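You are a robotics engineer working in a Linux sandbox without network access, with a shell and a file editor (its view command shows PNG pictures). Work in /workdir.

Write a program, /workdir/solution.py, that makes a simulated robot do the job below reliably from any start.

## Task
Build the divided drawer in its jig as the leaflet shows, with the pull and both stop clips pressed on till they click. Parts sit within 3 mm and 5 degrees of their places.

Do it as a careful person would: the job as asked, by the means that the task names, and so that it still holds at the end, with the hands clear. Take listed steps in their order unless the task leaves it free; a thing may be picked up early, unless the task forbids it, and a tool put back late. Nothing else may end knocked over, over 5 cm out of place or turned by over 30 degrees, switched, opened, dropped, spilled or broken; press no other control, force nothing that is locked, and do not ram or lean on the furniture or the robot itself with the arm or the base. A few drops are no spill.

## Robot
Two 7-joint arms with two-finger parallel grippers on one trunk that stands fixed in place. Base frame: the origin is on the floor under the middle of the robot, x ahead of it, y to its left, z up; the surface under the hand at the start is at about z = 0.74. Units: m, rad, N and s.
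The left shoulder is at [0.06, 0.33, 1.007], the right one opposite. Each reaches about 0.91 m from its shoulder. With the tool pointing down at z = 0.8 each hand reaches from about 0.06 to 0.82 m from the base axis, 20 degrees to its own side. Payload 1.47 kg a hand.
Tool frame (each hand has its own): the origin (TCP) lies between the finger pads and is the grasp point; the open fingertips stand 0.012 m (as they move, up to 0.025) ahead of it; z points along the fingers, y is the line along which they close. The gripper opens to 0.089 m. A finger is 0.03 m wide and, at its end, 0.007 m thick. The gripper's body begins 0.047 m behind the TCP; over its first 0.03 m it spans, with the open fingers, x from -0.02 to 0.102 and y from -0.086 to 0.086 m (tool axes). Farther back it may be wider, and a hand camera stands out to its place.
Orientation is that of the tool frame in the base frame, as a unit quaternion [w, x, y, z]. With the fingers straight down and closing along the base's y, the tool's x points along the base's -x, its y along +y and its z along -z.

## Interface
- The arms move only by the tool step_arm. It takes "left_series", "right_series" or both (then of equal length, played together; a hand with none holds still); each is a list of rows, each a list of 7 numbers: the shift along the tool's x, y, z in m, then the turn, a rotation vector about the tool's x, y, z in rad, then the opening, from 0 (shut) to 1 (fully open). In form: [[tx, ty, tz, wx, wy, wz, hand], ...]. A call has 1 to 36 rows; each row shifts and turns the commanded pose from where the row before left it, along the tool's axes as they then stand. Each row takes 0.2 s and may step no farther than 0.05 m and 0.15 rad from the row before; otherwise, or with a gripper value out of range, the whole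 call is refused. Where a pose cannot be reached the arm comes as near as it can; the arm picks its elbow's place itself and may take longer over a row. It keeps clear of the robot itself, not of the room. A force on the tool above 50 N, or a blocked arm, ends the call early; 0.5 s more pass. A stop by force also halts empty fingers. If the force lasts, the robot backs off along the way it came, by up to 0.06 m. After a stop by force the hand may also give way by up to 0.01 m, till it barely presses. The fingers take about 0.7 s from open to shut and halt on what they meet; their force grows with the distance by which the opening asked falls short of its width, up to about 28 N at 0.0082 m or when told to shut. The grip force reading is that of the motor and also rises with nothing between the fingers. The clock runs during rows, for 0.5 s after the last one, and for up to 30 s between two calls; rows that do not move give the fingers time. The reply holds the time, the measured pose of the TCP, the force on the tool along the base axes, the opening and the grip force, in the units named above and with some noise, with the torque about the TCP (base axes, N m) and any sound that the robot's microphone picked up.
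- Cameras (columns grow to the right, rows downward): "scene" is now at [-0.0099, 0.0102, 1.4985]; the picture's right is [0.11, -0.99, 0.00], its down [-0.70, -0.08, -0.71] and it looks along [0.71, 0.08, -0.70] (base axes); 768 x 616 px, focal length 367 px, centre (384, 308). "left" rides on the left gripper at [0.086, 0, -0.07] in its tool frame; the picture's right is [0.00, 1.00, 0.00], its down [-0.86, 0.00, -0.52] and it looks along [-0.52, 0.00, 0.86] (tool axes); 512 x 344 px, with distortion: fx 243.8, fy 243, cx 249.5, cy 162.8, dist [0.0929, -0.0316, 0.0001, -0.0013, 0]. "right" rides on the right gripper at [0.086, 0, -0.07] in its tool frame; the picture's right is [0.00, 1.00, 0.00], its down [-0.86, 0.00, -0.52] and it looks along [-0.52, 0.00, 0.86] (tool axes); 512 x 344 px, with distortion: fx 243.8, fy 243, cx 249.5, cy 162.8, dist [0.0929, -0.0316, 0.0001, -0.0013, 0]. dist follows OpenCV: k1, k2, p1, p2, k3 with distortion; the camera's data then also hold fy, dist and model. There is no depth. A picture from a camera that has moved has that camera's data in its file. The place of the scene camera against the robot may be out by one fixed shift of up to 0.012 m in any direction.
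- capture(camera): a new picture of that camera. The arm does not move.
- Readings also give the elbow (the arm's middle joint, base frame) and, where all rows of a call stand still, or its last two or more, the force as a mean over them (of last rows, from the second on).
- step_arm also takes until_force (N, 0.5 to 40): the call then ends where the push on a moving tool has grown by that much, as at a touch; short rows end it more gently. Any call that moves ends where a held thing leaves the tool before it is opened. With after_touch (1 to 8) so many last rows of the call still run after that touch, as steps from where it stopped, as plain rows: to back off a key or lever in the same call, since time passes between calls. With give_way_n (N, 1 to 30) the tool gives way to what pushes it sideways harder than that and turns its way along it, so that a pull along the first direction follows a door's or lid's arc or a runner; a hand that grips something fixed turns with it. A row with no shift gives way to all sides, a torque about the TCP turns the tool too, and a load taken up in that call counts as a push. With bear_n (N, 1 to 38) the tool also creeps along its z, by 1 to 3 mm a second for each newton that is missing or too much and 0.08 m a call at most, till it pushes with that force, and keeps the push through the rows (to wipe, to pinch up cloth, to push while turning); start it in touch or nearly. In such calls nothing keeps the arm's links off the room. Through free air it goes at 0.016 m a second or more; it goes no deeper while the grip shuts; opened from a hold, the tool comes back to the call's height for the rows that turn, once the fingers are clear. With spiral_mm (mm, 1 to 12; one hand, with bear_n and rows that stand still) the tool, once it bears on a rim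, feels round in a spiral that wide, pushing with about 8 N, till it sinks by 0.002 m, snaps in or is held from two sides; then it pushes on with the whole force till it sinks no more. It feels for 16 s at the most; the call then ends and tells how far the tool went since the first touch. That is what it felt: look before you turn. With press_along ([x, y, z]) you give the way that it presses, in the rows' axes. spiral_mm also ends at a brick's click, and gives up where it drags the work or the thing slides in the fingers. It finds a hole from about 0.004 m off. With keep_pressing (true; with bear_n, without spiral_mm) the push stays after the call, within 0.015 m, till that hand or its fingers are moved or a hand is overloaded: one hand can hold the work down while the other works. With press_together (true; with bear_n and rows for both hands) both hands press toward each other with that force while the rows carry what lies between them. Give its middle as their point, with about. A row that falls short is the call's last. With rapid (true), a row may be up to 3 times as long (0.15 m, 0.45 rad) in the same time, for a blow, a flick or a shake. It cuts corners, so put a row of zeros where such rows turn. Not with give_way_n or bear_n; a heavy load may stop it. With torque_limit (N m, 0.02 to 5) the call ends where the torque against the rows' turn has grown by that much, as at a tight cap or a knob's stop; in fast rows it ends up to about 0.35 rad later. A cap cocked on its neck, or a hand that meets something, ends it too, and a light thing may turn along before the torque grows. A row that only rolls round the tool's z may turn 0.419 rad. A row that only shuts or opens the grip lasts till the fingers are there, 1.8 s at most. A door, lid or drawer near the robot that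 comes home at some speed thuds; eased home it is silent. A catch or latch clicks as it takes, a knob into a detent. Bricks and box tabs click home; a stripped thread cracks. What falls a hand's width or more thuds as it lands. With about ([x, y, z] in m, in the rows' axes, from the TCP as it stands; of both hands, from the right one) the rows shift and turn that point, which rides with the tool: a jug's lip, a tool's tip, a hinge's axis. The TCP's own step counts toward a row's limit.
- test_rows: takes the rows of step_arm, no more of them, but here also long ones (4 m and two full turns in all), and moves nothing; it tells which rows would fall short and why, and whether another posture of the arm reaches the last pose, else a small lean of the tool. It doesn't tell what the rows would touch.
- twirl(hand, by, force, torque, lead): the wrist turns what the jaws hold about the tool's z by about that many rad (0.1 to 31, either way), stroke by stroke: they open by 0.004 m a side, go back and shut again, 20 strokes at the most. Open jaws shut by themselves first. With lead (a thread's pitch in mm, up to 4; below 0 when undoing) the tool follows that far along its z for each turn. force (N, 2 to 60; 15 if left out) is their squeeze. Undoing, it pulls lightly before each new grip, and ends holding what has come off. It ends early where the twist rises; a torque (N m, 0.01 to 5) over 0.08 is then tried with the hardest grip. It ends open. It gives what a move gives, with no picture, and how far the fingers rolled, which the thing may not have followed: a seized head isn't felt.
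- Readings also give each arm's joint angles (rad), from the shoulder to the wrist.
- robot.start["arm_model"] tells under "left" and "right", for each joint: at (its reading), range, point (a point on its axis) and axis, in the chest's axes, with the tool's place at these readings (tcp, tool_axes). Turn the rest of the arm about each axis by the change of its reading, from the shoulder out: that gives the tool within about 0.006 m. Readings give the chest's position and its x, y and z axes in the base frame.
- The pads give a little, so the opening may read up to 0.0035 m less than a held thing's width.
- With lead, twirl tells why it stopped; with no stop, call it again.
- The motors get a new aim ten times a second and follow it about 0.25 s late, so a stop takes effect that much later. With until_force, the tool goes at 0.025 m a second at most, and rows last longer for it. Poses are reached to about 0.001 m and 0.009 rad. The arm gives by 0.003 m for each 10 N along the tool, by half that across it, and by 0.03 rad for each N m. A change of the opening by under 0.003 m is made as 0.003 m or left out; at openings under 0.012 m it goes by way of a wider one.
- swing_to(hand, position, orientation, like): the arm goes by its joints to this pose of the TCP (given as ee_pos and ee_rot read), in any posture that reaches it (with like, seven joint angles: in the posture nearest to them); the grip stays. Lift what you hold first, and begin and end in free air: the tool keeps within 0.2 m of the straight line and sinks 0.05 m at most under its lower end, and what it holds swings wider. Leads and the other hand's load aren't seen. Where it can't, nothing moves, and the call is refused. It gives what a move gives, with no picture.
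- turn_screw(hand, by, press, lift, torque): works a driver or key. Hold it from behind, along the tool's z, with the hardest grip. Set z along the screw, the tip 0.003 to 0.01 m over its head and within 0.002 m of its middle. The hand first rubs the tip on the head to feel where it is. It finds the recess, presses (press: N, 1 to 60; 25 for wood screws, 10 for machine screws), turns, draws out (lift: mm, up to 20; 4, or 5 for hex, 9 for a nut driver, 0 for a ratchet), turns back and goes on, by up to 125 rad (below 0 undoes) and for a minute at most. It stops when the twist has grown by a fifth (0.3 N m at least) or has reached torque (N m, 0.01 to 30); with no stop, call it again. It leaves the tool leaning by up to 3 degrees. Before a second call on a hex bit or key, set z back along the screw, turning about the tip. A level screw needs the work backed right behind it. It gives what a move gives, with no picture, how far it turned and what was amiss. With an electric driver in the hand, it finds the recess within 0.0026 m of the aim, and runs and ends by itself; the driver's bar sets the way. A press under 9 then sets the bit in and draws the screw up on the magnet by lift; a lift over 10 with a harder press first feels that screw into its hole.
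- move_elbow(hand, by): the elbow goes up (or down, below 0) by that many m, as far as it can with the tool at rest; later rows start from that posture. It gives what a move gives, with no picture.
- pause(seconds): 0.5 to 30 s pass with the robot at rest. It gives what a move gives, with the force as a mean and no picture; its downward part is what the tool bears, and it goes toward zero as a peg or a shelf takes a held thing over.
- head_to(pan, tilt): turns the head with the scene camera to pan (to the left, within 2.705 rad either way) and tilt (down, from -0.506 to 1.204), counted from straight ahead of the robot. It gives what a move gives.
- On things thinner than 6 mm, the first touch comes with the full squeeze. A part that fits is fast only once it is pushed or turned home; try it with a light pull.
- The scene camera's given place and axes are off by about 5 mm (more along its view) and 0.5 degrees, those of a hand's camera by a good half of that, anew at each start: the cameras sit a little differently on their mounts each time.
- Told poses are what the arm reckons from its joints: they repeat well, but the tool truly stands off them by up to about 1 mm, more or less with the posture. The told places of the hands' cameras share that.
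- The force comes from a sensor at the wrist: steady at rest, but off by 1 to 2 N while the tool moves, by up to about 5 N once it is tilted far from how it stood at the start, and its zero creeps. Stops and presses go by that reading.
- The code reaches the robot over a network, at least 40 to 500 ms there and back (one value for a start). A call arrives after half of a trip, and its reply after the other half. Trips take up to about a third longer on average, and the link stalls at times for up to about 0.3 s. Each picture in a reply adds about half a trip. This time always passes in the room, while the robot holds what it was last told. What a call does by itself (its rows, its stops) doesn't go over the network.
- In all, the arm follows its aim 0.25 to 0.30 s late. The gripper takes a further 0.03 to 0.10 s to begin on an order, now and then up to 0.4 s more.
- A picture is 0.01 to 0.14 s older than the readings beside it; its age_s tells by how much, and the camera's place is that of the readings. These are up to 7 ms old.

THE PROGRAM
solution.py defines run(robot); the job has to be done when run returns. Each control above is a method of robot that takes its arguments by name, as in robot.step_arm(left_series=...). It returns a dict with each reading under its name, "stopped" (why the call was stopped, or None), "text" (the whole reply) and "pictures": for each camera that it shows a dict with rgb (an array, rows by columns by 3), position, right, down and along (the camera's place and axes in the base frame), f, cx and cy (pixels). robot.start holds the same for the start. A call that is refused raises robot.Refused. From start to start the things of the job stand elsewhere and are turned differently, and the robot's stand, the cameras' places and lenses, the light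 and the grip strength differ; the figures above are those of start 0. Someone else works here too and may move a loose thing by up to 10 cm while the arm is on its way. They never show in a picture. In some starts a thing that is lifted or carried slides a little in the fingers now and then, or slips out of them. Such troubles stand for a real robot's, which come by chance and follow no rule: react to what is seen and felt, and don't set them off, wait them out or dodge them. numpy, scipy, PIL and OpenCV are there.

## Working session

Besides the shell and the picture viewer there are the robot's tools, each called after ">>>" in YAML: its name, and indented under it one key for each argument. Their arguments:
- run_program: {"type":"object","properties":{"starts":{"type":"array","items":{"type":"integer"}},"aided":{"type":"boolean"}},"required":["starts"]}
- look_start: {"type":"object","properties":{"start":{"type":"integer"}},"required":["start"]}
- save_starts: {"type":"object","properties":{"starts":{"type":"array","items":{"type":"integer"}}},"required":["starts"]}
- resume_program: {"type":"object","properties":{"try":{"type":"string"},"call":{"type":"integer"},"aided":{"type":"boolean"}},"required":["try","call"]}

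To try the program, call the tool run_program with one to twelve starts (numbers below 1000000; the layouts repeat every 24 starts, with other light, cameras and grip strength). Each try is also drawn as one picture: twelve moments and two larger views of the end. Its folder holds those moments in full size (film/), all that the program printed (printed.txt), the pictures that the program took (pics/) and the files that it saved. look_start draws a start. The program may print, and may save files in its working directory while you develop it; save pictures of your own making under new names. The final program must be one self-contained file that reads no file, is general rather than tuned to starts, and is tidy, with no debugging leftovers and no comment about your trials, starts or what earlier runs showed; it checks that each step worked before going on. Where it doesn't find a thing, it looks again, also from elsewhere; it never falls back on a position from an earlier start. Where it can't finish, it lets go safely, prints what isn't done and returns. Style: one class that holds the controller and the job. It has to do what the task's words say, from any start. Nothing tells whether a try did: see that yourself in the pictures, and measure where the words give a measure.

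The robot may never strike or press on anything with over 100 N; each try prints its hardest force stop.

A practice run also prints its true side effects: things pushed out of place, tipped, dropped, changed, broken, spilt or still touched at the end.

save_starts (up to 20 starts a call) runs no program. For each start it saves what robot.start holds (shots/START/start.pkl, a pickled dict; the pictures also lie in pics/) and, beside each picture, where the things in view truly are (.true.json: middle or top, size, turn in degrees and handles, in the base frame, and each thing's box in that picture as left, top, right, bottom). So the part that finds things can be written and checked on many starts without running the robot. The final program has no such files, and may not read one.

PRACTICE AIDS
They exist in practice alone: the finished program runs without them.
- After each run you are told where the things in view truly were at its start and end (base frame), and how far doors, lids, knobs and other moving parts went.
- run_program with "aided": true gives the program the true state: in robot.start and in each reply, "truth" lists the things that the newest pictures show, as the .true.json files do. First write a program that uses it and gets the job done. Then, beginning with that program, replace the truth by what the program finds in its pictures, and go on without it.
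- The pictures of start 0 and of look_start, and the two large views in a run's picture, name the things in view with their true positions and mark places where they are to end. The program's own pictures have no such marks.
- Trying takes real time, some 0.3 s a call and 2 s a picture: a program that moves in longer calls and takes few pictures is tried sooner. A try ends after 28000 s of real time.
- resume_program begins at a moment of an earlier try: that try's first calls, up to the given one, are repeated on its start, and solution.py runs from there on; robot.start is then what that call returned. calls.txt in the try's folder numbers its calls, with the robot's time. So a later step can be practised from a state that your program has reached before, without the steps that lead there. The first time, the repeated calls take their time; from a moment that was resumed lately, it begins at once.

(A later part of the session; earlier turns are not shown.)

```bash
cd /workdir && cat src/e_plan*
```

```text
    # ------------------------------------------------------------------ planning

    def overhead(self, hand, tool, points):
        """A pose above the tool's, drawn in till it can be reached, that clears a whole drawer."""
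        lowest = carry(tool, points)[:, 2].min()
        pose = shift(z=max(0.0, BENCH + 0.105 - lowest)) @ tool
        inward = (self.arms[hand].shoulder - pose[:3, 3]) * [1, 1, 0]
        while self.slack(hand, pose) < 0 and norm(pose[:3, 3] - tool[:3, 3]) < 0.3:
            pose = shift(*inward / norm(inward) * 0.005) @ pose
        return pose

    def site(self, part, pose, things, rise=0.035, cost=0.0, slant=0, rest=None):
        """A pose at which a part is to be taken up or, if it has a `rest` to come to, let go."""
        itself = [] if rest is not None else [Record(name=part.name, kind=part.kind, pose=pose)]
        return Record(part=part, pose=pose, rest=rest, others=things, things=things + itself, rise=rise, cost=cost,
                      slant=slant, known={})

    def access(self, hand, grasp, site):
        """Joint angles at a site, if the hand can come down to it and go up again, loaded or not."""
        key = hand, id(grasp)
        if key not in site.known:
            site.known[key] = self.try_access(hand, grasp, site), grasp
        return site.known[key][0]

    @staticmethod
    def backed_off(tool, distance):
        """A tool pose moved up as steeply as the faces between its fingers allow."""
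        return shift(*unit([0, 0, 1] - tool[2, 1] * tool[:3, 1]) * distance) @ tool

    def try_access(self, hand, grasp, site):
        tool = site.pose @ (grasp.approach if site.rest is None else grasp.pose)
        above = self.backed_off(tool, site.rise)
        if min(self.slack(hand, tool), self.slack(hand, above)) < 0 or any(
                (hand, site.rest is None) == (tried.hand, tried.taking) and np.abs(tool - tried.tool)[:3].dot([1, 1, 1, 15]).max() < 0.4
                for tried in site.part.tried):
            return None
        opened, shut = self.hand_skin(grasp.opening), self.hand_skin(grasp.width)
        if (self.gaps(carry(tool, opened), site.things, 0.002).min() < 0.0018
                or self.gaps(carry(tool, shut), site.others, 0.002).min() < 0.0012):
            return None
        joints = self.solve(hand, tool)
        if joints is None or not self.is_clear(hand, joints, tool, opened, site.things, 0.0018):
            return None
        loaded = np.vstack([opened, carry(inv(grasp.pose), self.shapes[site.part.kind].skin)])
        top = self.overhead(hand, above, loaded)
        raised = self.solve(hand, top, joints)
        if raised is None or np.abs(raised - joints).max() > 0.9:
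            return None
        for share in (0.3, 0.6, 1):
            pose = shift(*(top - above)[:3, 3] * share) @ above
            if not self.is_clear(hand, raised, pose, loaded, site.others, 0.005):
                return None
        return joints

    def grasp_pose(self, facing, lean, offset, top, depth, width):
        """A tool pose with the camera toward `facing` and the pads `depth` below `top`, their middle at `offset`."""
        angle, tip = np.radians(abs(lean)), self.fingertip(width)
        corner = tip * np.sin(angle) - 0.0156 * np.cos(angle)
        middle = corner + (min(0.0312 * np.cos(angle), depth / np.tan(angle + 1e-9)) - depth * np.tan(angle)) / 2
        height = top - depth + tip * np.cos(angle) + 0.0156 * np.sin(angle)
        return turn("z", facing) @ shift(offset - np.sign(lean) * middle, 0, height) @ turn("y", -lean) @ turn("x", 180)

    def grasps(self, part, roll=0):
        """Ways to take a part from above as it stands, or as it lies rolled, the easiest first.

        The `final` ones suit the drawer. A rolled panel is pinched by its corners and may turn in the fingers.
        """
        outline = carry(turn("x", roll), self.shapes[part.kind].skin)
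        top, leans, skews = outline[:, 2].max(), (0, 10, 20, 30, 40, 45), (0, -15, 15, -25, 25)
        # Each kind: facing, spare opening, depths (mm), leans, offsets (mm), skews, and whether it suits the drawer.
        if part.kind in PANELS and roll:
            depths = np.minimum(np.ptp(outline[:, 2]) / MM - np.array([2.2, 4]), 36)
            kinds = [(0, 12, depths, leans, (0, 20, 40, 60, 88), (0,), False)]
        elif part.kind in PANELS:
            kinds = [(0, 16, (31, 21), leans, (0, 20, 40, 60, 88), (0,), True)]
        elif roll:
            kinds = [(90, 12, (24, 19, 14), leans, (0,), (0, -20, 20), False),
                     (0, 8, (24.5, 13), leans, (0, 4, 8, 12), (0,), False)]
        elif part.kind == "clip":
            kinds = [(90, 12, (12.2,), leans, (0,), (0,), True), (0, 12, (11,), leans, (0, 8), (0,), False)]
        else:
            depths = (30,) if part.kind == "bin" else (11.8,)
            kinds = [(facing, 14, depths, leans + (55,), (0, 12, 24), skews, False) for facing in (0, 90)]
            kinds.append((90, 14, (26, 19), leans[:-1], (0,), (0,), True) if part.kind == "bin"
                         else (0, 14, depths, leans, (0,), (0,), True))
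        found = []
        for facing, spare, depths, leans, offsets, skews, final in kinds:
            for depth in depths:
                between = outline[outline[:, 2] > top - depth * MM - (0.002 if roll else 0)]
                low, high = between.min(0), between.max(0)
                length, width = (high - low)[[1, 0] if facing else [0, 1]]
                if part.kind == "bin" and final:
                    width = PARTITION
                base = turn("x", -roll) @ shift(*(low + high)[:2] / 2)
                for flip, lean, offset, skew in itertools.product((0, 180), leans, offsets, skews):
                    if offset * MM <= max(length / 2 - 0.012, 0.012):
                        held = base @ self.grasp_pose(facing + flip, lean, -offset * MM, top, depth * MM, width)
                        cost = lean / 40 + offset / 40 + (depths[0] - depth) / 12 + abs(skew) / 10 - spare / 10
                        found.append(Record(pose=held, approach=base @ turn("z", skew) @ inv(base) @ held, width=width,
                                            opening=min(width + (spare + abs(skew) / 2) * MM, FULL_OPENING),
                                            least=0.008 if roll else width, cost=cost, final=final))
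        return sorted(found, key=lambda grasp: grasp.cost)

    def free_grasps(self, part, poses):
        """Grasps across a part from any side that keep the hand off the bench at all of these poses, the best first."""
        shape, found = self.shapes[part.kind], []
        spacing = 0.002 if part.kind in PRESS_POINTS else 0.004
        skin = self.box_skin(shape.cells, spacing)
        frames = [shift(*shape.middle) @ spin for spin in (turn("z", 90), np.eye(4), turn("x", 90))]
        for frame in frames[:2] if part.kind == "clip" else frames:
            local = carry(inv(frame), skin)
            width = np.ptp(local[:, 1])
            if width > 0.078 or max(abs((pose @ frame)[2, 1]) for pose in poses) > 0.8:
                continue
            faces = [local[side * local[:, 1] > width / 2 - MM] for side in (-1, 1)]
            for angle, flip in itertools.product(range(0, 360, 5 if len(poses) > 1 else 15), (0, 180)):
                spin = turn("y", angle) @ turn("z", flip)
                if max((pose @ frame @ spin)[2, 2] for pose in poses) < -0.35:
                    found += self.grasps_along(frame @ spin, [face @ spin[:3, :3] for face in faces], width, spacing, poses)
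        return sorted(found, key=lambda grasp: grasp.cost)

    def grasps_along(self, frame, faces, width, spacing, poses):
        """Grasps with the tool turned as the frame, in which two opposite faces are given as points."""
        points, opening = np.vstack(faces), min(width + 0.014, FULL_OPENING)
        extent = min(np.abs(points[:, 0]).max() + 0.008, 0.09)
        hand = np.vstack([self.hand_skin(opening)[::7], self.box_skin(self.finger_boxes(width), 1)])
        heights = [(carry(pose @ frame, hand)[:, 2].min() - BENCH, (pose @ frame)[2, :3]) for pose in poses]
        found = []
        for offset in np.linspace(-extent, extent, 13):
            strips = [face[np.abs(face[:, 0] - offset) < 0.0156] for face in faces]
            for depth in np.arange(0.006, 0.03, 0.002) if min(map(len, strips)) else ():
                tip = np.vstack(strips)[:, 2].min() + depth
                place = np.array([offset, 0, tip - self.fingertip(width)])
                if min(lowest + up @ place for lowest, up in heights) < 0.002:
                    continue
                pads = [strip[strip[:, 2] < tip] for strip in strips]
                area = min(len(np.unique(np.round(pad[:, ::2] / spacing), axis=0)) for pad in pads) * spacing ** 2
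                if area > 6e-5:
                    pose = frame @ shift(*place)
                    lean = max(tilt(there @ pose @ turn("x", 180)) for there in poses)
                    cost = 1e-4 / area + abs(np.vstack(pads)[:, 0].mean()) / 0.04 + lean / 40
                    found.append(Record(pose=pose, approach=pose, width=width, least=width, opening=opening, cost=cost))
        return found

    def seats(self, part, things):
        """Sites at which the part may be let go in the drawer; a far wall may be set in aslant."""
        place, rise = self.jig.pose @ part.place, part.drop + 0.008
        seats = [self.site(part, place @ turn("z", flip), things, rise, rest=place @ turn("z", flip))
                 for flip in ((0, 180) if part.kind in SYMMETRIC else (0,))]
        if part.kind == "back":
            seats += [self.site(part, place @ shift(y=0.0072) @ turn("x", -slant) @ shift(y=-0.008), things, rise,
                                1 + slant / 4, slant, place) for slant in range(4, 19, 2)]
        return seats

    def best_move(self, start, grasps, goals):
        """The cheapest choice of hand, grasp and goal that works at both ends."""
        best = None
        for grasp, goal in sorted(itertools.product(grasps, goals), key=lambda pair: pair[0].cost + pair[1].cost):
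            if best and grasp.cost + goal.cost >= best.cost:
                break
            for hand in HANDS:
                if (start.known.get((hand, id(grasp)), [True])[0] is None or self.access(hand, grasp, goal) is None
                        or self.access(hand, grasp, start) is None):
                    continue
                ends = np.array([self.access(hand, grasp, site) for site in (start, goal)])
                cost = (grasp.cost + goal.cost + 0.1 * np.ptp(ends[:, 6]) + 0.5 * np.abs(ends[:, 2]).sum()
                        + 0.6 * np.maximum(1.1 - ends[:, 3], 0).sum() + 2 * np.maximum(ends[:, 3] - 2.7, 0).sum())
                if best is None or cost < best.cost:
                    best = Record(hand=hand, grasp=grasp, start=start, goal=goal, cost=cost, act=self.put_down)
        return best

    def resting(self, kind, place, yaw, roll=0, pitch=0):
        """The pose of a part that touches the bench with its middle over a place."""
        shape = self.shapes[kind]
        pose = turn("z", yaw) @ turn("y", pitch) @ turn("x", roll) @ shift(*-shape.middle)
        return shift(place[0], place[1], BENCH - carry(pose, shape.skin)[:, 2].min()) @ pose

    def free_places(self, part, things):
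        """Places on the bare bench with room for the part: roomy ones between the arms first."""
        room = min(norm(self.shapes[part.kind].size[:2]) / 2, 0.046)
        places = np.c_[self.bare[:, :2], np.full(len(self.bare), BENCH + 0.004)]
        gaps = self.gaps(places, [thing for thing in things if thing.kind != "bench"], 0.13)
        spare = np.minimum(gaps, self.bare[:, 2]) - room
        between = (self.arms["left"].shoulder + self.arms["right"].shoulder)[:2] / 2 + [0.45, 0]
        chosen = []
        for k in np.argsort(norm(places[:, :2] - between, axis=1) - 3 * np.minimum(spare, 0.03) - 3 * gaps):
            if spare[k] > 0.005 and all(norm(places[k] - other) > 0.06 for other in chosen):
                chosen.append(places[k])
        return chosen[:60 if part.kind in PANELS else 24]

    def berths(self, part, place, things, releases):
        """Sites at a place for each way of turning the part. It is let go at each (roll, pitch); the first is its rest."""
        solids, sites = [thing for thing in things if thing.kind != "bench"], []
        for yaw in range(0, 360, 30):
            rest = self.resting(part.kind, place, yaw, *releases[0])
            ends = carry(rest, self.shapes[part.kind].skin[[0, -1]])
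            if self.clearance(part.kind, rest, solids) > 0.008 and all(map(self.is_on_bench, ends)):
                sites += [self.site(part, self.resting(part.kind, place, yaw, *release), things, rest=rest,
                                    cost=norm(np.subtract(release, releases[0])) / 15) for release in releases]
        return sites

    def usable(self, grasps, site, count):
        """The first few grasps that some hand can make at a site, no two nearly the same."""
        chosen = []
        for grasp in grasps:
            if (len(chosen) < count and all(np.abs(grasp.approach - other.approach)[:3].dot([1, 1, 1, 10]).max() > 0.05
                                            for other in chosen)
                    and any(self.access(hand, grasp, site) is not None for hand in HANDS)):
                chosen.append(grasp)
        return chosen

    def set_down(self, start, grasps, places, releases, later, onward):
        """A move to one of the places, such that `onward` finds a way on from there among the `later` things."""
        grasps = self.usable(grasps, start, 10)
        for place in places if grasps else []:
            goals, thens = [], {}
            for goal in self.berths(start.part, place, start.others, releases):
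                if id(goal.rest) not in thens:
                    thens[id(goal.rest)] = onward(self.site(start.part, goal.rest, later))
                if thens[id(goal.rest)]:
                    goal.cost += thens[id(goal.rest)].cost
                    goals.append(goal)
            move = self.best_move(start, grasps, goals)
            if move:
                return move
        return None

    def righting(self, part, pose):
        """Grasps by which one hand can stand a fallen part up, and the tilts at which it may let go."""
        roll = np.sign(pose[2, 1]) * (part.kind == "clip")
        releases = [(0, 0)] + [(roll * degrees, 0) for degrees in (20, 25) if roll]
        grasps = [grasp for release in releases
                  for grasp in self.free_grasps(part, [pose, self.resting(part.kind, pose[:2, 3], 0, *release)])]
        return sorted(grasps, key=lambda grasp: grasp.cost), releases

    def origin(self, part, pose, things):
        """The site at which a part lies, with the lift that frees it from what is around it."""
        rise = next((rise for rise in (0.035, 0.05, 0.07) if self.clearance(part.kind, shift(z=rise) @ pose, things) > 0.006), 0.09)
        return self.site(part, pose, things, rise)

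    def next_move(self, part, things, later=None):
        """The part's next move: into the drawer, or else to where it can go on from, now or among `later` things."""
        things, then = ([thing for thing in group if thing.name != part.name] for group in (things, later or things))
        start, seats, grasps = self.origin(part, part.pose, things), self.seats(part, then), self.grasps(part)
        finals = [grasp for grasp in grasps if grasp.final]
        move = tilt(part.pose) < 4 and not later and self.best_move(start, finals, seats)
        if move:
            move.act = self.seat
            return move

        def to_drawer(site):
            return self.best_move(site, finals, seats)

        places, (turning, releases) = self.free_places(part, things + then), self.righting(part, part.pose)
        return (tilt(part.pose) < 15 and self.set_down(start, grasps, places, [(0, 0)], then, to_drawer)
                or self.set_down(start, turning, places, releases, then, to_drawer)
                or part.kind in PANELS and self.passing_move(start, finals, places, to_drawer)
                or self.tumbling_move(start, places, then) or self.shoving_move(start))

    def any_grasps(self, part):
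        """All ways to get hold of a part as it lies."""
        roll, pitch = attitude(part.pose)
        level = abs(pitch) < 30 and (part.kind in PANELS + ("clip",) or abs(roll) < 15)
        return (self.grasps(part, roll * (abs(roll) > 15)) if level else []) + self.free_grasps(part, [part.pose])

    def passing_grasps(self, part, pose):
        """Grasps on a fallen panel that leave room for the other hand."""
        return [grasp for grasp in self.free_grasps(part, [pose]) if abs(grasp.pose[0, 3]) > 0.025]

    def tumbling_move(self, start, places, later):
        """A move that leaves a fallen part lying in the open, where it can be stood up."""
        part = start.part
        rests = sorted(RESTS[part.kind][1:], key=lambda rest: -self.resting(part.kind, (0, 0), 0, *rest)[2, :3] @ part.pose[2, :3])
        for rest in rests:
            pose = self.resting(part.kind, (0, 0), 0, *rest)
            onward = (self.passing_grasps(part, pose) if part.kind in PANELS else self.righting(part, pose)[0])[:12]
            grasps, releases = ((self.any_grasps(part), [rest, attitude(part.pose)]) if rest is rests[0]
                                else (self.free_grasps(part, [part.pose, pose]), [rest]))
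            move = onward and self.set_down(start, grasps, places, releases, later,
                                            lambda site: next(iter(self.usable(onward, site, 1)), None))
            if move:
                return move
        return None

    def pushers(self, part, angle):
        """Poses of the shut fingers just behind a part that is to be pushed along a heading, given as grasps."""
        way, found = turn("z", angle)[:3, 0], []
        foot = carry(part.pose, self.shapes[part.kind].skin)[:, 2].min()
        for facing, lean, height, aside in itertools.product(range(0, 360, 90), (0, 20, 35, 45), (4, 11), (0, 4, -4, 8, -8)):
            tool = (shift(*self.middle(part)[:2] + np.array([-way[1], way[0]]) * aside * MM)
                    @ self.grasp_pose(angle + facing, lean, 0, foot + height * MM, MM, 0))
            while self.gaps(carry(tool, self.hand_skin(0)), [part], 0.01).min() < 0.004:
                tool = shift(*-way * 0.003) @ tool
            pose = inv(part.pose) @ tool
            found.append(Record(pose=pose, approach=pose, width=0, opening=0, cost=lean / 40 + (height + abs(aside)) / 10))
        return found

    def shoving_move(self, start):
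        """A push with the fingertips that slides a part to where a hand can get hold of it."""
        part, solids = start.part, [thing for thing in start.others if thing.kind != "bench"]
        grasps, room = self.any_grasps(part), min(self.clearance(part.kind, part.pose, solids), 0.002) - 0.0015
        angles = np.r_[heading(part.pose) + np.arange(0, 360, 90), heading(self.jig.pose) + np.arange(0, 360, 45)]
        for distance, angle in itertools.product((0.04, 0.07, 0.11, 0.16), angles):
            way = turn("z", angle)[:3, 0] * distance
            poses = [shift(*way * share) @ part.pose for share in np.linspace(0.2, 1, 5)]
            if (self.is_on_bench(self.middle(part, poses[-1]) + unit(way) * 0.02)
                    and all(self.clearance(part.kind, pose, solids) > room for pose in poses)
                    and self.usable(grasps, self.origin(part, poses[-1], start.others), 1)):
                sites = [self.origin(part, pose, start.others) for pose in poses]
                pushers = [pusher for pusher in self.pushers(part, angle) if all(
                    self.usable([pusher], site, 1) for site in sites[:-1])]
                move = self.best_move(start, pushers, sites[-1:])
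                if move:
                    move.act, move.way = None, way
                    return move
        return None

    def passing_move(self, start, finals, places, onward):
        """A move in which one hand picks up a fallen panel, and the other takes it over and stands it on the bench."""
        part = start.part
        firsts = self.usable(self.passing_grasps(part, part.pose), start, 40)
        seconds = [grasp for grasp in finals if grasp.pose[2, 2] < -0.9]
        pairs = sorted(itertools.product(firsts, seconds), key=lambda pair: pair[0].cost + pair[1].cost)
        trees = {id(first): cKDTree(carry(first.pose, self.hand_skin(first.opening))) for first in firsts}
        berths = (goal for place in places for goal in self.berths(part, place, start.others, [(0, 0)]))
        goals = pairs and list(itertools.islice((goal for goal in berths if onward(self.site(part, goal.rest, start.others))), 40))
        for first, second in pairs:
            points = carry(second.pose, self.hand_skin(second.opening + 0.01))
            if trees[id(first)].query(points, distance_upper_bound=0.03)[0].min() < 0.03:
                continue
            for hand in (hand for hand in HANDS if self.access(hand, first, start) is not None):
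                goal = next((goal for goal in goals if self.access(other_hand(hand), second, goal) is not None), None)
                meeting = goal and self.meeting(start, {hand: first, other_hand(hand): second})
                if meeting is not None:
                    return Record(hand=hand, grasp=first, start=start, meeting=meeting, second=second, goal=goal,
                                  act=self.pass_over)
        return None

    def meeting(self, start, grasps):
        """A pose in the air at which each hand can hold a part by its grasp and draw back, or None."""
        middle = (self.arms["left"].shoulder + self.arms["right"].shoulder) / 2
        poses = [shift(*middle + [ahead, 0, 0]) @ turn("z", yaw) @ turn("x", roll)
                 for ahead in (0.4, 0.48) for yaw in (0, 180, 30, 210, -30, 150) for roll in range(0, 360, 15)]

        def awkwardness(pose):
            left, right = ((pose @ grasps[hand].pose)[:3, 2] for hand in HANDS)
            return max(left @ [0, 0.7, 0.7], right @ [0, -0.7, 0.7])

        for pose in sorted(poses, key=awkwardness)[:8]:
            tools = [(hand, pose @ grasps[hand].pose @ shift(z=-back)) for hand in HANDS for back in (0, 0.08)]
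            postures = [self.solve(hand, tool) for hand, tool in tools]
            if all(joints is not None and self.is_clear(hand, joints, tool, self.hand_skin(FULL_OPENING), start.others, 0.03)
                   for (hand, tool), joints in zip(tools, postures)):
                return pose
        return None

    def things_before(self, part):
        """The bench as it will be when a part's turn comes."""
        earlier = list(itertools.takewhile(lambda other: other is not part, self.parts))
        built = [Record(name=other.name, kind=other.kind, pose=self.jig.pose @ other.place) for other in earlier]
        return built + [thing for thing in self.things() if all(thing is not other for other in earlier)]
```

```bash
cd /workdir && cat src/g_fit* src/h_survey*
```

```text
    # ------------------------------------------------------------------ fitting shapes to pictures

    def trace(self, view, edges, spacing):
        """Points along edges, about `spacing` pixels apart in a view, and the edges' directions there."""
        lengths = norm(edges[:, 1] - edges[:, 0], axis=1)
        counts = np.ceil(np.clip(lengths / 0.0007, 1, 200)).astype(int)
        owner = np.repeat(np.arange(len(edges)), counts)
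        shares = (np.arange(len(owner)) - (np.cumsum(counts) - counts)[owner] + 0.5) / counts[owner]
        steps = ((edges[:, 1] - edges[:, 0]) / counts[:, None])[owner]
        points = edges[owner, 0] + steps * (shares * counts[owner])[:, None]
        pixels, depths = self.project(view, points)
        sizes = norm(self.project(view, points + steps)[0] - pixels, axis=1)
        inner = (0.5 - np.abs(shares - 0.5)) * counts[owner] * sizes > 1
        shown = inner & (depths > 0.03) & (np.abs(pixels / view.image.shape[1::-1] - 0.5) < 0.49).all(1)
        weights = shown * np.minimum(sizes / spacing * np.clip(60 / (sizes * counts[owner] + 1), 1, 4) ** 0.5, 1)
        chosen = np.diff(np.floor(np.cumsum(weights)), prepend=0) > 0
        return points[chosen], unit(steps[chosen])

    def outline(self, view, thing, others=(), spacing=4.0):
        """The points of a thing's edges that a view shows. Where they are its rim, it lies to their left."""
        eye = view.pose[:3, 3]
        points, along = self.trace(view, carry(thing.pose, self.shapes[thing.kind].edges), spacing)
        facing = ~self.hidden(eye, points, [thing])
        points, along = points[facing], along[facing]
        shown = self.pick(view.free, self.project(view, points)[0]) & ~self.hidden(eye, points, others)
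        points, along = points[shown], along[shown]
        across = unit(np.cross(along, points - eye)) * 0.004 * norm(points - eye, axis=1, keepdims=True)
        left, right = self.hidden(eye, eye + 9 * (np.vstack([points + across, points - across]) - eye), [thing]).reshape(2, -1)
        return Record(view=view, points=points, along=np.where(left[:, None], along, -along), rim=left != right,
                      missing=np.sum(~shown))

    def measure(self, view, points, along, reach):
        """For points on edges: how far (pixels) the picture's nearest clear edge lies to their left, how clear
        it is, and by how many pixels a shift of the point would take it to the left."""
        pixels, depths = self.project(view, points)
        ahead = unit(self.project(view, points + along * 1e-4)[0] - pixels)
        left = np.c_[ahead[:, 1], -ahead[:, 0]]
        steps = np.arange(-reach - 1, reach + 1.1, 0.5)
        grid = (pixels[:, None] + steps[:, None] * left[:, None]).astype(np.float32)
        colours = np.mean([cv2.remap(view.image, grid + np.float32(k * ahead[:, None]), None, cv2.INTER_CUBIC)
                           for k in (-1, 0, 1)], axis=0)
        slopes = norm(colours[:, 2:] - colours[:, :-2], axis=2)
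        clarity = slopes[:, 1:-1] / (colours.mean((1, 2))[:, None] + 60) * 25
        peaks = (slopes[:, 1:-1] >= slopes[:, 2:]) & (slopes[:, 1:-1] > slopes[:, :-2])
        best = np.argmax(peaks * clarity / (1 + 0.5 * clarity) * np.exp(-(steps[2:-2] / reach) ** 2), axis=1)
        rows = np.arange(len(points))
        before, peak, after = (slopes[rows, best + k] for k in range(3))
        misses = steps[best + 2] + np.clip(0.25 * (after - before) / (2 * peak - before - after + 1e-6), -0.25, 0.25)
        gains = np.c_[left, -(left * pixels).sum(1)] @ view.lens @ view.pose[:3, :3].T / depths[:, None]
        return misses, (peaks * clarity ** 2 / (1 + clarity ** 2))[rows, best], gains

    def align(self, outlines, frame, doubt, reaches=(3, 2, 1.5), play=0.0):
        """The motion that lays outlines on their pictures' edges, and the share of their points that then lie on one.

        `doubt` is how far they may be off along and about the frame's axes; each camera may be off by `play`.
        """
        outlines = [outline for outline in outlines if len(outline.points)]
        if not outlines:
            return np.eye(4), 0.0
        scale = np.r_[doubt, np.full(3 * len(outlines), play + 1e-7)]
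        state = np.zeros(len(scale))
        for reach in reaches:
            motion, shifts = nudges(frame, state[None, :6])[0], state[6:].reshape(-1, 3)
            blocks = []
            for k, outline in enumerate(outlines):
                points = carry(motion, outline.points) + shifts[k]
                misses, clarity, gains = self.measure(outline.view, points, outline.along @ motion[:3, :3].T, reach)
                slopes = np.zeros((len(points), len(outlines) + 2, 3))
                slopes[:, 0], slopes[:, 1] = gains @ frame[:3, :3], np.cross(points - frame[:3, 3], gains) @ frame[:3, :3]
                slopes[:, k + 2] = gains
                blocks.append(np.c_[misses, clarity, slopes.reshape(len(points), -1) * scale])
            table = np.vstack(blocks)
            misses, clarity, slopes = table[:, 0], table[:, 1], table[:, 2:]
            step = np.zeros(len(scale))
            for width in (reach, reach / 2, reach / 3, reach / 3):
                weights = clarity / (1 + ((misses - slopes @ step) / width) ** 2) ** 2
                step = np.linalg.solve(slopes.T * weights @ slopes + np.eye(len(scale)),
                                       slopes.T @ (weights * misses) - state / scale)
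            state += step * scale
        return nudges(frame, state[None, :6])[0], np.mean(clarity * (np.abs(misses - slopes @ step) < 0.8))

    def cues(self, view, colour, blur):
        """Maps, blurred by so many pixels, of the edges' doubled direction, and of a colour's slope and presence."""
        if "edges" not in view.maps:
            smooth = cv2.GaussianBlur(view.image, (0, 0), 0.7)
            dx, dy = cv2.Scharr(smooth, -1, 1, 0) / 32, cv2.Scharr(smooth, -1, 0, 1) / 32
            doubled = (dx * dx - dy * dy + 2j * dx * dy).sum(2)
            slope, normal = np.sqrt(np.abs(doubled)), np.exp(0.5j * np.angle(doubled))
            rows, columns = np.indices(slope.shape)
            sides = [cv2.remap(slope, np.float32(columns + k * normal.real), np.float32(rows + k * normal.imag),
                               cv2.INTER_LINEAR) for k in (-1, 1)]
            clarity = slope / (smooth.mean(2) + 60) * 40
            edges = normal ** 2 * (slope >= np.maximum(*sides)) * view.free * clarity ** 2 / (1 + clarity ** 2)
            view.maps["edges"] = np.float32(np.dstack([edges.real, edges.imag]))
        if (colour, blur) not in view.maps:
            for key in list(view.maps)[1:-3]:
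                del view.maps[key]
            edges = cv2.GaussianBlur(view.maps["edges"], (0, 0), blur) * 2.5 * blur
            tint = cv2.GaussianBlur(np.float32(view.tints[colour]), (0, 0), blur)
            slopes = np.dstack(np.gradient(tint)[::-1]) * 2.5 * blur
            maps = np.dstack([edges / np.maximum(norm(edges, axis=2, keepdims=True), 1), slopes, tint])
            view.maps[colour, blur] = np.pad(np.float16(maps[1:-1, 1:-1]), ((1, 1), (1, 1), (0, 0)))
        return view.maps[colour, blur]

    def likeness(self, outlines, colour, motions, blur):
        """How well the outlines of a thing of some colour match their pictures after each of these motions."""
        total, count = np.zeros(len(motions)), 0
        for outline in outlines:
            view = outline.view
            count += np.sum(outline.rim) + 0.3 * outline.missing + 3
            pixels, ahead = (self.project(view, carry(motions, points))[0]
                             for points in (outline.points, outline.points + outline.along * 1e-4))
            dx, dy = np.moveaxis(unit(ahead - pixels), 2, 0)
            cosine, sine, right, down, tint = np.moveaxis(np.float32(self.pick(self.cues(view, colour, blur), pixels)), 2, 0)
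            total += (cosine * (dy * dy - dx * dx) - 2 * sine * dx * dy
                      + np.where(outline.rim, right * dy - down * dx + np.minimum(tint, 0.4), -0.25)).sum(1)
        return total / count

    def climb(self, guess, outlines, colour, doubt, blur, rounds):
        """Improves the `motion` by which a guess moves its outlines, in its `frame`, by random steps."""
        pixel = min(norm(outline.view.pose[:3, 3] - guess.frame[:3, 3]) / outline.view.lens[0, 0] for outline in outlines)
        finest = np.minimum(0.4 * blur * pixel / np.repeat([1, guess.size], 3), doubt)
        for _ in range(rounds):
            sizes = finest * (1.5 * doubt / finest) ** (self.chance.random((100, 6)) ** 2)
            steps = self.chance.normal(size=(100, 6)) * sizes * (self.chance.random((100, 6)) < 0.5)
            steps[0] = 0
            trials = guess.motion + steps
            scores = (self.likeness(outlines, colour, nudges(guess.frame, trials), blur)
                      - 0.01 * ((trials / doubt) ** 2).sum(1))
            guess.motion, guess.score = trials[np.argmax(scores)], scores.max()

    def locate(self, part, seeds, views, doubt, others, frame=None, blurs=(3, 1.5)):
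        """Guesses at a part's pose that start from seeds and match the views, the best first.

        `doubt` is how far a seed may be off, in the given frame or else in a level one at the part's middle.
        """
        shape, guesses = self.shapes[part.kind], []
        for seed in seeds:
            level = shift(*carry(seed, shape.middle[None])[0]) @ turn("z", heading(seed))
            guesses.append(Record(kind=part.kind, pose=seed, seed=seed, frame=level if frame is None else frame,
                                  motion=np.zeros(6), size=shape.size.max() / 2))
        for blur in blurs:
            for guess in guesses:
                outlines = [self.outline(view, guess, others if len(guesses) < 12 else (), 2 * blur) for view in views]
                undo = guess.seed @ inv(guess.pose)
                for outline in outlines:
                    outline.points, outline.along = carry(undo, outline.points), outline.along @ undo[:3, :3].T
                self.climb(guess, outlines, part.colour, doubt, blur, 3 if len(guesses) > 11 else 12)
                guess.pose = nudges(guess.frame, guess.motion[None])[0] @ guess.seed
            guesses = sorted(guesses, key=lambda guess: -guess.score)[:max(4, len(guesses) // 4)]
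        for guess in guesses:
            outlines = [self.outline(view, guess, others, 2) for view in views]
            guess.pose = self.align(outlines, guess.frame, doubt, (2, 1.5), MM)[0] @ guess.pose
            guess.outlines = [self.outline(view, guess, others, 2) for view in views]
            guess.score = self.likeness(guess.outlines, part.colour, np.eye(4)[None], 1.5)[0]
        return sorted(guesses, key=lambda guess: -guess.score)

    # ------------------------------------------------------------------ getting to know the bench

    def finger_outlines(self, hand, views, motion):
        """The fingers' outlines in views, all in the tool's frame, after a motion of the fingers."""
        outlines = []
        for view in views:
            own = Record(pose=inv(view.tool) @ view.pose, lens=view.lens, image=view.image, tints=view.tints, free=True, maps={})
            edges = np.array(FINGER_EDGES[int(view.opening > 0.055):]) * MM + [0, view.opening / 2, self.fingertip(view.opening)]
            points, along = self.trace(own, carry(motion, np.vstack([edges, edges[:, ::-1] * [1, -1, 1]])), 2)
            outlines.append(Record(view=own, points=points, along=along, rim=np.ones(len(points), bool), missing=0))
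        return outlines

    def calibrate(self, hand, views):
        """Finds how a hand's camera truly sits, from where it sees the fingers at several openings."""
        guess, doubt = Record(frame=np.eye(4), motion=np.zeros(6), size=0.05), spread(3, 3, 3, 0.2, 0.2, 0.2)
        outlines = self.finger_outlines(hand, views, np.eye(4))
        for blur in (4, 2):
            self.climb(guess, outlines, "finger", doubt, blur, 15)
        motion = nudges(guess.frame, guess.motion[None])[0]
        correction, share = self.align(self.finger_outlines(hand, views, motion), guess.frame, doubt)
        camera = inv(views[0].tool) @ views[0].pose
        change = inv(camera) @ inv(correction @ motion) @ camera
        self.mounts[hand] = self.mounts[hand] @ change
        for view in views:
            view.pose = view.pose @ change
        return share

    def patches(self, view, mask, height, things=()):
        """The patches of a mask that none of the things covers: their places at a height over the bench, and areas."""
        mask = np.uint8(mask & view.free)
        for thing in things:
            if thing.kind not in ("bench", "trunk"):
                mask[cv2.dilate(self.cover(view, thing.pose, self.shapes[thing.kind].cells), np.ones((3, 3))) > 0] = 0
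        count, labels, stats, middles = cv2.connectedComponentsWithStats(cv2.morphologyEx(mask, cv2.MORPH_OPEN, np.ones((3, 3))))
        found = []
        for label in range(1, count):
            place, right, down = self.cast(view, middles[label] + [[0, 0], [1, 0], [0, 1]], BENCH + height)
            found.append(Record(place=place, area=stats[label, cv2.CC_STAT_AREA] * norm(np.cross(right - place, down - place)),
                                points=self.cast(view, np.argwhere(labels == label)[:, ::-1], BENCH + height)))
        return found

    def spot_felt(self, view):
        """The pose of the jig, from the felt of the drawer's bottom that lies in it, or None."""
        felt = Record(kind="felt", colour="felt")
        for patch in self.patches(view, view.tints["felt"] > 0.5, 0.0137):
            if 0.6 < patch.area / np.prod(self.shapes["felt"].size[:2]) < 1.3:
                narrow = np.linalg.eigh(np.cov(patch.points[:, :2].T))[1][:, 0]
                seed = shift(*patch.place[:2], BENCH) @ turn("z", np.degrees(np.arctan(narrow[1] / narrow[0])))
                guess = self.locate(felt, [seed], [view], spread(10, 10, 0, 0, 0, 4), ())[0]
                if guess.score > 0.8:
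                    return guess.pose
        return None

    def spot_leaflet(self, views, near=None):
        """The pose of the leaflet, which leans back somewhere behind the jig, or None."""
        seeds = [near] if near is not None else [
            self.jig.pose @ shift(x, y) @ turn("z", yaw - 90) @ turn("x", -29)
            for x in (0.14, 0.19, 0.24, 0.29) for y in np.arange(-0.3, 0.31, 0.05) for yaw in (-12, 12)]
        guess = self.locate(Record(kind="sheet", colour="white"), seeds, views, spread(25, 25, 0, 0, 0, 10),
                            [thing for thing in self.things() if thing.kind != "leaflet"], blurs=(6, 3, 1.5))[0]
        return guess.pose if guess.score > 0.45 else None

    def measure_felt(self, views):
        """The pose of the jig from close views. The felt's rim shows best in hue alone."""
        felt = self.locate(Record(kind="felt", colour="felt"), [self.jig.pose], views, spread(15, 15, 0, 0, 0, 1), (),
                           blurs=(10, 5, 2))[0]
        if felt.score < 0.8:
            raise Setback("the drawer's bottom is not where the head saw it")
        hues = [Record(**{**vars(view), "image": 128 + 600 * view.tones[..., [0, 0, 0]]}) for view in views]
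        outlines = [self.outline(view, felt, (), 2) for view in hues]
        return self.align(outlines, felt.pose, spread(3, 3, 0, 0, 0, 0.5), (4, 4, 3), MM)[0] @ felt.pose

    def spot_panels(self, views):
        """Finds the panels, which stand in racks on both sides of the jig. Long ones are sought first."""
        for part in sorted((part for part in self.parts if part.kind in PANELS), key=lambda part: -self.shapes[part.kind].size[0]):
            guesses = []
            for side, group in views.items():
                taken = [(inv(self.jig.pose) @ thing.pose)[1, 3] for thing in self.things() if thing.kind == "rack"]
                seeds = [self.jig.pose @ shift(0, y, 0.004) for y in side * np.arange(0.2, 0.5, 0.008)
                         if all(abs(y - other) > 0.028 for other in taken)]
                guesses += self.locate(part, seeds, group, spread(15, 4, 0, 0, 0, 1), self.things())[:1]
                guesses[-1].views = group
            best = max(guesses, key=lambda guess: guess.score)
            best = self.locate(part, [best.pose, best.pose @ turn("z", 180)], best.views, spread(5, 1, 0, 0, 0, 0.5),
                               self.things(), blurs=(1.5,))[0]
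            if best.score > 0.4:
                part.pose = best.pose
                self.add_fixture("rack", best.pose)

    def map_bench(self, view):
        """Lists places on the bench's top, each with its distance from the rim, which is dark and square to the jig."""
        xs, ys = np.arange(-0.6, 0.47, 0.005), np.arange(-1, 1, 0.005)
        grid = carry(self.jig.pose, np.stack(np.meshgrid(xs, ys, 0, indexing="ij"), -1)[:, :, 0])
        brightness = self.pick(view.tones[..., 2], self.project(view, grid)[0])
        along = np.median(brightness[:, np.abs(grid[0, :, 1]) < 0.15], axis=1)
        across = np.percentile(brightness[np.abs(xs - 0.1) < 0.3], 70, axis=0)
        front = max([xs[0], *xs[(along < -0.15) & (xs < -0.16)]])
        rim = ys[across < np.maximum(ndimage.median_filter(across, 41) - 0.1, -0.3)]
        right, left = max([ys[0], *rim[rim < -0.5]]), min([ys[-1], *rim[rim > 0.5]])
        room = np.minimum.outer(np.minimum(xs - front, xs[-1] - xs), np.minimum(ys - right, left - ys)) - 0.005
        table = np.dstack([grid[..., :2], room])[::2, ::2].reshape(-1, 3)
        self.bare = table[table[:, 2] > 0]

    def correct_head(self, view):
        """Finds how the head's camera truly sits, from the things whose places the hands have measured."""
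        felt = next(thing for thing in self.fixtures if thing.kind == "felt")
        moved = self.locate(Record(kind="felt", colour="felt"), [felt.pose], [view], spread(12, 12, 12, 0, 0, 0.3), (),
                            blurs=(6, 3, 1.5))[0].pose @ inv(felt.pose)
        known = [thing for thing in self.things() if thing is felt or thing.kind in PANELS + ("bin",)]
        for reaches in ((3, 2), (1.5, 1.5)):
            change = inv(view.pose) @ inv(moved) @ view.pose
            self.mounts["scene"], view.pose = self.mounts["scene"] @ change, view.pose @ change
            outlines = [self.outline(view, thing, self.things(), 3) for thing in known]
            moved = self.align(outlines, self.jig.pose, spread(3, 3, 6, 0.4, 0.4, 0.4), reaches)[0]
```

```bash
cd /workdir && cat src/i_find*
```

```text
    # ------------------------------------------------------------------ finding parts

    def glance(self):
        """A picture of the whole bench, with both arms out of the way."""
        for hand in HANDS:
            self.park(hand)
        return self.noted(self.see("scene"))

    def noted(self, view):
        """A view together with where all things are now known to be."""
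        view.things = [Record(kind=thing.kind, pose=thing.pose) for thing in self.things()]
        return view

    def inspect(self, target, distance, count, hands=HANDS):
        """Pictures of a point from several sides, taken by the hand that has most choice."""
        things = self.things() + [Record(kind="bench", pose=shift(z=BENCH + 0.05))]
        spots = {hand: self.viewpoints(hand, target, distance, count, things) for hand in hands}
        hand = max(hands, key=lambda hand: len(spots[hand]) - norm(self.arms[hand].shoulder - target))
        views = []
        for spot in spots[hand]:
            with suppress(Setback):
                self.travel(hand, spot.tool, spot.joints, FULL_OPENING)
                views.append(self.see(hand))
        return views

    def is_on_bench(self, place):
        return norm(self.bare[self.bare[:, 2] > 0.012, :2] - place[:2], axis=1).min() < 0.009

    @staticmethod
    def looks_like(part, view):
        """The pixels that have a part's colour. The pull mirrors the room, so it is only a bit duller than the bench."""
        if part.kind != "pull":
            return view.tints[part.colour] > 0.5
        tones = np.dstack([3 * (view.tones[..., 1] - view.tones[..., 0]), view.tones[..., 2]])
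        cooler, brighter = (tone - cv2.medianBlur(np.uint8(np.clip(100 * tone + 128.5, 0, 255)), 61) / 100 + 1.28
                            for tone in tones.transpose(2, 0, 1))
        return (brighter < -0.11) & (cooler > 0.04) | (cooler > 0.33)

    def leads(self, part, views, heights=(0,)):
        """Places over the bench at which the views show something like a loose part, the likeliest first."""
        shape, found = self.shapes[part.kind], []
        alike = [thing for thing in self.things()
                 if part.kind == "pull" or thing.kind == "leaflet" or getattr(thing, "colour", None) == part.colour]
        usual = 0.4 * (np.prod(shape.size) / shape.size).sum()
        for view in views:
            for patch, height in itertools.product(self.patches(view, self.looks_like(part, view), shape.middle[2], alike), heights):
                place = self.cast(view, self.project(view, patch.place[None])[0], patch.place[2] + height)[0]
                if self.is_on_bench(place):
                    found.append(Record(view=view, place=place, fit=min(patch.area / usual, usual / patch.area)))
        for lead in found:
            near = [(other.view, other.fit / (1 + (norm(other.place - lead.place) / 0.02) ** 2)) for other in found]
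            lead.merit = lead.fit - lead.place[2] + BENCH + sum(
                max([0] + [fit for seen_in, fit in near if seen_in is view]) for view in views)
        chosen = []
        for lead in sorted(found, key=lambda lead: -lead.merit):
            if lead.merit > 0.3 and all(norm(lead.place - other) > 0.03 for other in chosen):
                chosen.append(lead.place)
        return chosen

    def unexplained(self, view, colour):
        """A view without the edges of the known things, and without the colour of those that have the same."""
        things, edges = self.things(), np.zeros(view.free.shape, np.uint8)
        tint = view.tints[colour].copy()
        for thing in (thing for thing in things if thing.kind not in ("bench", "trunk")):
            for pixel in self.project(view, self.outline(view, thing, things, 2).points)[0]:
                cv2.circle(edges, np.round(pixel).astype(int).tolist(), 2, 1, -1)
            if thing.kind == "leaflet" or getattr(thing, "colour", None) == colour:
                tint[cv2.dilate(self.cover(view, thing.pose, self.shapes[thing.kind].cells), np.ones((3, 3))) > 0] = 0
        self.cues(view, colour, 3)
        return Record(**{**vars(view), "tints": {colour: tint}, "maps": {"edges": view.maps["edges"] * (1 - edges[..., None])}})

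    def lowered(self, kind, pose, things):
        """The pose at which a part that comes down from above first touches something."""
        pose = shift(z=BENCH + 0.09 - carry(pose, self.shapes[kind].skin)[:, 2].min()) @ pose
        for _ in range(12):
            pose = shift(z=-self.clearance(kind, pose, things)) @ pose
        return pose

    def oddness(self, guess, things):
        """How unlikely it is that a part lies so: in mid air, or sunk into other things."""
        points = carry(guess.pose, self.box_skin(self.shapes[guess.kind].cells, 0.005))
        return (30 * max(self.gaps(points, things).min() - 0.003, 0)
                + 2 * np.mean(self.gaps(points + [0, 0, 0.003], things, MM) == 0))

    def tumbled(self, part, place):
        """Poses in which a part may have come to rest near a place. A falling panel keeps its heading, more or less."""
        shape, things, poses = self.shapes[part.kind], self.things(), []
        for _ in range(700 if part.kind in PANELS else 300):
            x, y, yaw, pitch, roll = self.chance.normal(size=5)
            if part.kind in PANELS:
                roll = 90 * self.chance.integers(-2, 2) + 30 * roll * self.chance.integers(2)
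                yaw = heading(part.seen) + self.chance.choice([15 * yaw, *self.chance.uniform(-90, 90, 2)])
                spin = turn("z", yaw) @ turn("y", 8 * pitch * self.chance.integers(2)) @ turn("x", roll)
                pose = shift(*place + 0.03 * np.array([x, y, 0])) @ spin @ shift(*-shape.middle)
                poses.append(self.lowered(part.kind, pose, things))
            else:
                spin = twist(Rotation.random(random_state=self.chance).as_rotvec())
                poses.append(shift(*place) @ spin @ shift(*-shape.middle))
        return poses

    def identify(self, part, place, views):
        """The best guess at the pose of a part near a place: as it stood, as it belongs, flat on the bench, or anyhow."""
        things, shape = self.things(), self.shapes[part.kind]
        if part.kind not in PANELS:
            leads = self.leads(part, views, (0, 0.02, 0.04, 0.06))
            place = next((lead for lead in leads if norm(lead - place) < (0.02 if part.kind == "pull" else 0.1)), place)
        known = [pose for pose in (part.stood, self.jig.pose @ part.place) if pose is not None]
        flat = [self.resting(part.kind, place, yaw, *rest) for rest in RESTS[part.kind] for yaw in range(0, 360, 20)
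                if part.kind not in PANELS and (min(rest) >= 0 or part.kind == "pull")]
        guesses = [self.locate(part, seeds, views, spread(8, 8, 0, 0, 0, 10), things, blurs=(6, 3, 1.5))[0]
                   for seeds in (known, flat) if seeds]
        for guess in guesses:
            guess.score += 0.15 - self.oddness(guess, things)
        fresh = [self.unexplained(view, part.colour) for view in views]
        free = self.locate(part, self.tumbled(part, place), fresh, spread(15, 15, 15, 20, 20, 20), things, blurs=(8, 5, 3, 1.5))
        flips = [np.eye(4)] + [shift(*shape.middle) @ turn(axis, 180) @ shift(*-shape.middle) for axis in "xyz"]
        for rough in guesses + free[:3]:
            seeds = [rough.pose @ flip for flip in flips] + [self.lowered(part.kind, rough.pose, things)]
            for guess in self.locate(part, seeds, views, spread(3, 3, 3, 4, 4, 4), things):
                guess.score -= self.oddness(guess, things)
                guesses.append(guess)

        def likelihood(guess):
            if part.kind in PANELS:
                return guess.score + 0.03 * guess.pose[:3, 0] @ part.seen[:3, 0]
            return guess.score + 0.15 * (part.kind == "pull" and tilt(guess.pose) < 10)

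        best = max(guesses, key=likelihood)
        best.pose = self.laid(part, best.pose)
        if part.kind == "pull" and tilt(best.pose) < 45:
            best.pose = self.turn_pull(best.pose, views)
        return best

    def laid(self, part, pose):
        """A pose itself or, if it is nearly one of those at which the part lies on the bench, just that one."""
        for rest in RESTS[part.kind][part.kind in PANELS:]:
            up = pose[:3, :3] @ self.resting(part.kind, (0, 0), 0, *rest)[2, :3]
            centre = shift(*self.middle(part, pose))
            level = centre @ twist(np.cross(up, [0, 0, 1])) @ inv(centre) @ pose
            height = carry(level, self.shapes[part.kind].skin)[:, 2].min() - BENCH
            sunk = carry(pose, self.shapes[part.kind].skin)[:, 2].min() < BENCH - 0.002
            if up[2] > (0.98 if sunk else 0.997) and -0.007 < height < 0.003:
                return shift(z=-height) @ level
        return pose

    def turn_pull(self, pose, views):
        """The pull's pose or its reverse: only two seams in its top tell the lip from the channel."""
        lines = np.zeros(2)
        for view, side, seam in itertools.product(views, (0, 1), PULL_SEAMS):
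            grid = np.stack(np.meshgrid(np.arange(-20, 21.0), seam + np.array([-1.4, 0, 1.4]), 14), -1)[:, :, 0]
            pixels = self.project(view, carry(pose @ turn("z", 180 * side), grid * MM))[0]
            near, on, far = np.log(cv2.remap(view.image.mean(2), np.float32(pixels), None, cv2.INTER_CUBIC).clip(9))
            lines[side] += (np.abs(on - (near + far) / 2) * self.pick(view.free, pixels).all(0)).sum()
        return pose @ turn("z", 180 * np.argmax(lines))

    def changes(self, part, view):
        """Places near where a part was last seen at which the head sees something new, the likeliest first."""
        before, shape = self.overview, self.shapes[part.kind]
        changed = norm(cv2.GaussianBlur(view.tones - before.tones, (0, 0), 1) * [2, 2, 1], axis=2) > 0.1
        for these, those in ((before.things, self.things()), (self.things(), before.things)):
            for thing in (thing for thing in these if all(thing.pose is not other.pose for other in those)):
                changed &= cv2.dilate(self.cover(view, thing.pose, self.shapes[thing.kind].cells), np.ones((11, 11))) == 0
        usual = 0.5 * (np.prod(shape.size) / shape.size).sum()
        merits = [(min(patch.area / usual, 1) - norm((patch.place - self.middle(part, part.seen))[:2]) / 0.5, patch.place)
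                  for patch in self.patches(view, changed, 0.025) if 0.3 < patch.area / usual < 12 and self.is_on_bench(patch.place)]
        return [place for merit, place in sorted(merits, key=lambda pair: -pair[0]) if merit > 0]

    def likely_places(self, part, view, views):
        """Where to look for a part first: at what is new or has its colour, and where it was last seen."""
        last = self.middle(part, part.seen) * [1, 1, 0] + [0, 0, BENCH + 0.02]
        news = self.changes(part, view)[:2]
        leads = [] if part.kind in PANELS else self.leads(part, [view, *views])[:2]
        return (news + leads if part.kind == "pull" else leads + news) + [last]

    def other_places(self, part):
        """Where to look for a part next: around where it was last seen or, for a small one, all over the bench."""
        last = self.middle(part, part.seen) * [1, 1, 0] + [0, 0, BENCH + 0.02]
        if part.kind in PANELS:
            yield from last + np.array([(0, 0.08, 0), (0, -0.08, 0), (0.1, 0, 0), (-0.1, 0, 0)])
            return
        sweep = [self.jig.pose[:3, 3] + [x, y, 0] for x in (-0.1, 0.15) for y in np.arange(-0.6, 0.61, 0.2)]
        for target in sorted(sweep, key=lambda target: norm(target - last)):
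            yield from self.leads(part, self.inspect(target, 0.3, 2), (0, 0.03, 0.06))[:1]

    def examine(self, part, place):
        views = self.inspect(place, 0.28 if part.kind in PANELS else 0.2, 3)
        return self.identify(part, place, views) if views else Record(score=0)

    def find(self, part, view, views=()):
        """Searches for a part till close pictures show how it lies. A doubtful find gets a second look."""
        tried, guesses = [], []
        for places, enough in ((self.likely_places(part, view, views), SURE), (self.other_places(part), LIKELY)):
            for place in places:
                if all(norm((place - other)[:2]) > 0.03 for other in tried):
                    tried.append(place)
                    guesses.append(self.examine(part, place))
                    if FAINT + 0.2 < guesses[-1].score < SURE:
                        guesses.append(self.examine(part, self.middle(guesses[-1])))
                    if max(guess.score for guess in guesses) > enough:
                        break
            best = max(guesses, key=lambda guess: guess.score)
            if best.score > LIKELY:
                part.pose, part.shaken = best.pose, False
                return
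        raise Setback(f"the {part.name} is nowhere to be seen")

    def question(self, part, view):
        """Seeks a part that does not look right. A panel that shows up nowhere else is still where it was."""
        done = part.done
        self.forget(part)
        try:
            self.find(part, view)
        except Setback:
            if part.kind not in PANELS:
                raise
            part.pose, part.done = part.seen, done

    def forget(self, part):
        part.seen, part.stood, part.pose, part.done = part.pose, part.pose, None, False

    def shake(self):
        """Notes that something fell or went wrong, so that no panel can be trusted to stand as it did."""
        for part in self.parts:
            part.shaken = part.kind in PANELS and part.pose is not None

    def remeasure(self, part):
        """Looks closely at a panel that may have been knocked along its length."""
        views, part.shaken = self.inspect(self.middle(part), 0.28, 3), False
        guess = self.locate(part, [part.pose], views, spread(12, 2, 0, 0, 0, 2), self.things(but=part))[0]
        if guess.score < FAINT + 0.2:
            self.forget(part)
            raise Setback(f"the {part.name} is not where it was")
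        part.pose = guess.pose

    def has_moved(self, part, view):
        """Whether a part that the head saw well last time is no longer seen so at the same place."""
        before = self.overview
        if all(thing.pose is not part.pose for thing in before.things):
            return False
        outline = self.outline(view, part, before.things + self.things(), 2)
        now, then = (self.likeness([Record(**{**vars(outline), "view": picture, "missing": 0})], part.colour,
                                   np.eye(4)[None], 1.5)[0] for picture in (view, before))
        return len(outline.points) > 12 and then > 0.4 and now < 0.6 * then

    def review(self):
        """Looks over the bench. Parts that were lost from the hand, or are no longer where they were, are sought."""
        view = self.glance()
        for part in sorted(self.parts, key=lambda part: (part.pose is not None, -self.shapes[part.kind].size[0])):
            if part.pose is None:
                self.find(part, view)
            elif self.has_moved(part, view):
                self.question(part, view)
        self.overview = self.noted(view)

    def look_at(self, part, views):
        """Corrects the pose of a part that is about to be taken. It counts as lost if the newest view does not show it."""
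        things = self.things(but=part)
        if len(views) == 1:
            upright = tilt(part.pose) < 0.01
            doubt = spread(4, 4, 0, 0, 0, 3) if upright else spread(4, 4, 0.5, 0.5, 0.5, 3)
            part.pose = self.locate(part, [part.pose], views, doubt, things, blurs=(5, 3, 1.5))[0].pose
        outlines = [self.outline(view, part, things, 2) for view in views]
        frame = shift(*self.middle(part))
        part.pose = self.align(outlines, frame, spread(1, 1, 0, 0, 0, 1), (2, 1.5), MM)[0] @ part.pose
        if self.likeness([self.outline(views[-1], part, things, 2)], part.colour, np.eye(4)[None], 2)[0] < FAINT:
            self.forget(part)
            raise Setback(f"the {part.name} is not where it was")

    def note_held(self, part):
        """Notes where exactly a part's edges show when it has just been taken."""
        view = self.see(part.hand)
        pose = view.tool @ part.grip
        outline = self.locate(part, [pose], [view], spread(1, 1, 1, 0, 0, 0), ())[0].outlines[0]
        misses, clarity, gains = self.measure(view, outline.points, outline.along, 2)
        points = outline.points + gains * (misses / (gains ** 2).sum(1))[:, None]
        clear = clarity > 0.2
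        part.edges = Record(points=carry(inv(pose), points[clear]), along=outline.along[clear] @ pose[:3, :3])

    def look_at_held(self, part):
        """Takes account of a slide in the fingers: the part may have slipped down and swivelled a little."""
        view = self.see(part.hand)
        pose = view.tool @ part.grip
        frame = shift(*view.tool[:3, 3]) @ turn("z", heading(view.tool @ turn("z", 90)) - 90)
        steps = np.array([(0, 0, -down * MM, 0, np.radians(swivel), 0)
                          for down in np.arange(0, 20, 0.5) for swivel in np.arange(-5, 5.1, 0.5)])
        motions = nudges(frame, steps)
        points, along = carry(pose, part.edges.points), part.edges.along @ pose[:3, :3].T
        scores = np.array([np.mean(clarity * np.exp(-misses ** 2)) for misses, clarity, _ in (
            self.measure(view, carry(motion, points), along, 2) for motion in motions)])
        scores -= 0.06 * steps.any(1) + 0.3 * np.abs(steps[:, 4])
        part.grip = inv(view.tool) @ motions[np.argmax(scores)] @ pose

    def misplacement(self, part, pose):
        """How far a pose is from the part's place, as a share of what is allowed."""
        places = [self.jig.pose @ part.place @ turn("z", flip) for flip in ((0, 180) if part.kind in SYMMETRIC else (0,))]
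        return min(max(norm(self.middle(part, pose) - self.middle(part, place)) / 0.003,
                       np.degrees(norm(rotation_vector(pose @ inv(place)))) / 5) for place in places)

    def register(self, view):
        """Corrects a close view's place by what is known to stand in the jig."""
        things = self.things()
        outlines = [self.outline(view, thing, things, 3) for thing in things
                    if thing.kind in ("jig", "felt") or thing.kind in PANELS and thing.done]
        view.pose = inv(self.align(outlines, self.jig.pose, spread(2, 2, 1, 0, 0, 0.3))[0]) @ view.pose
        return view

    def is_seated(self, part, views):
        """Whether the views show a part in its place. Only a bin has room to sit aside, which a close view shows."""
        doubt = spread(2, 2, 2, 2, 2, 2) if len(views) > 1 else spread(2, 2, 0, 0, 0, 1)
        guess = self.locate(part, [self.jig.pose @ part.place], views, doubt, self.things(but=part))[0]
        limit = 1 if part.kind == "bin" and len(views) == 1 else 1.6
        return guess.score > FAINT and self.misplacement(part, guess.pose) < limit
```

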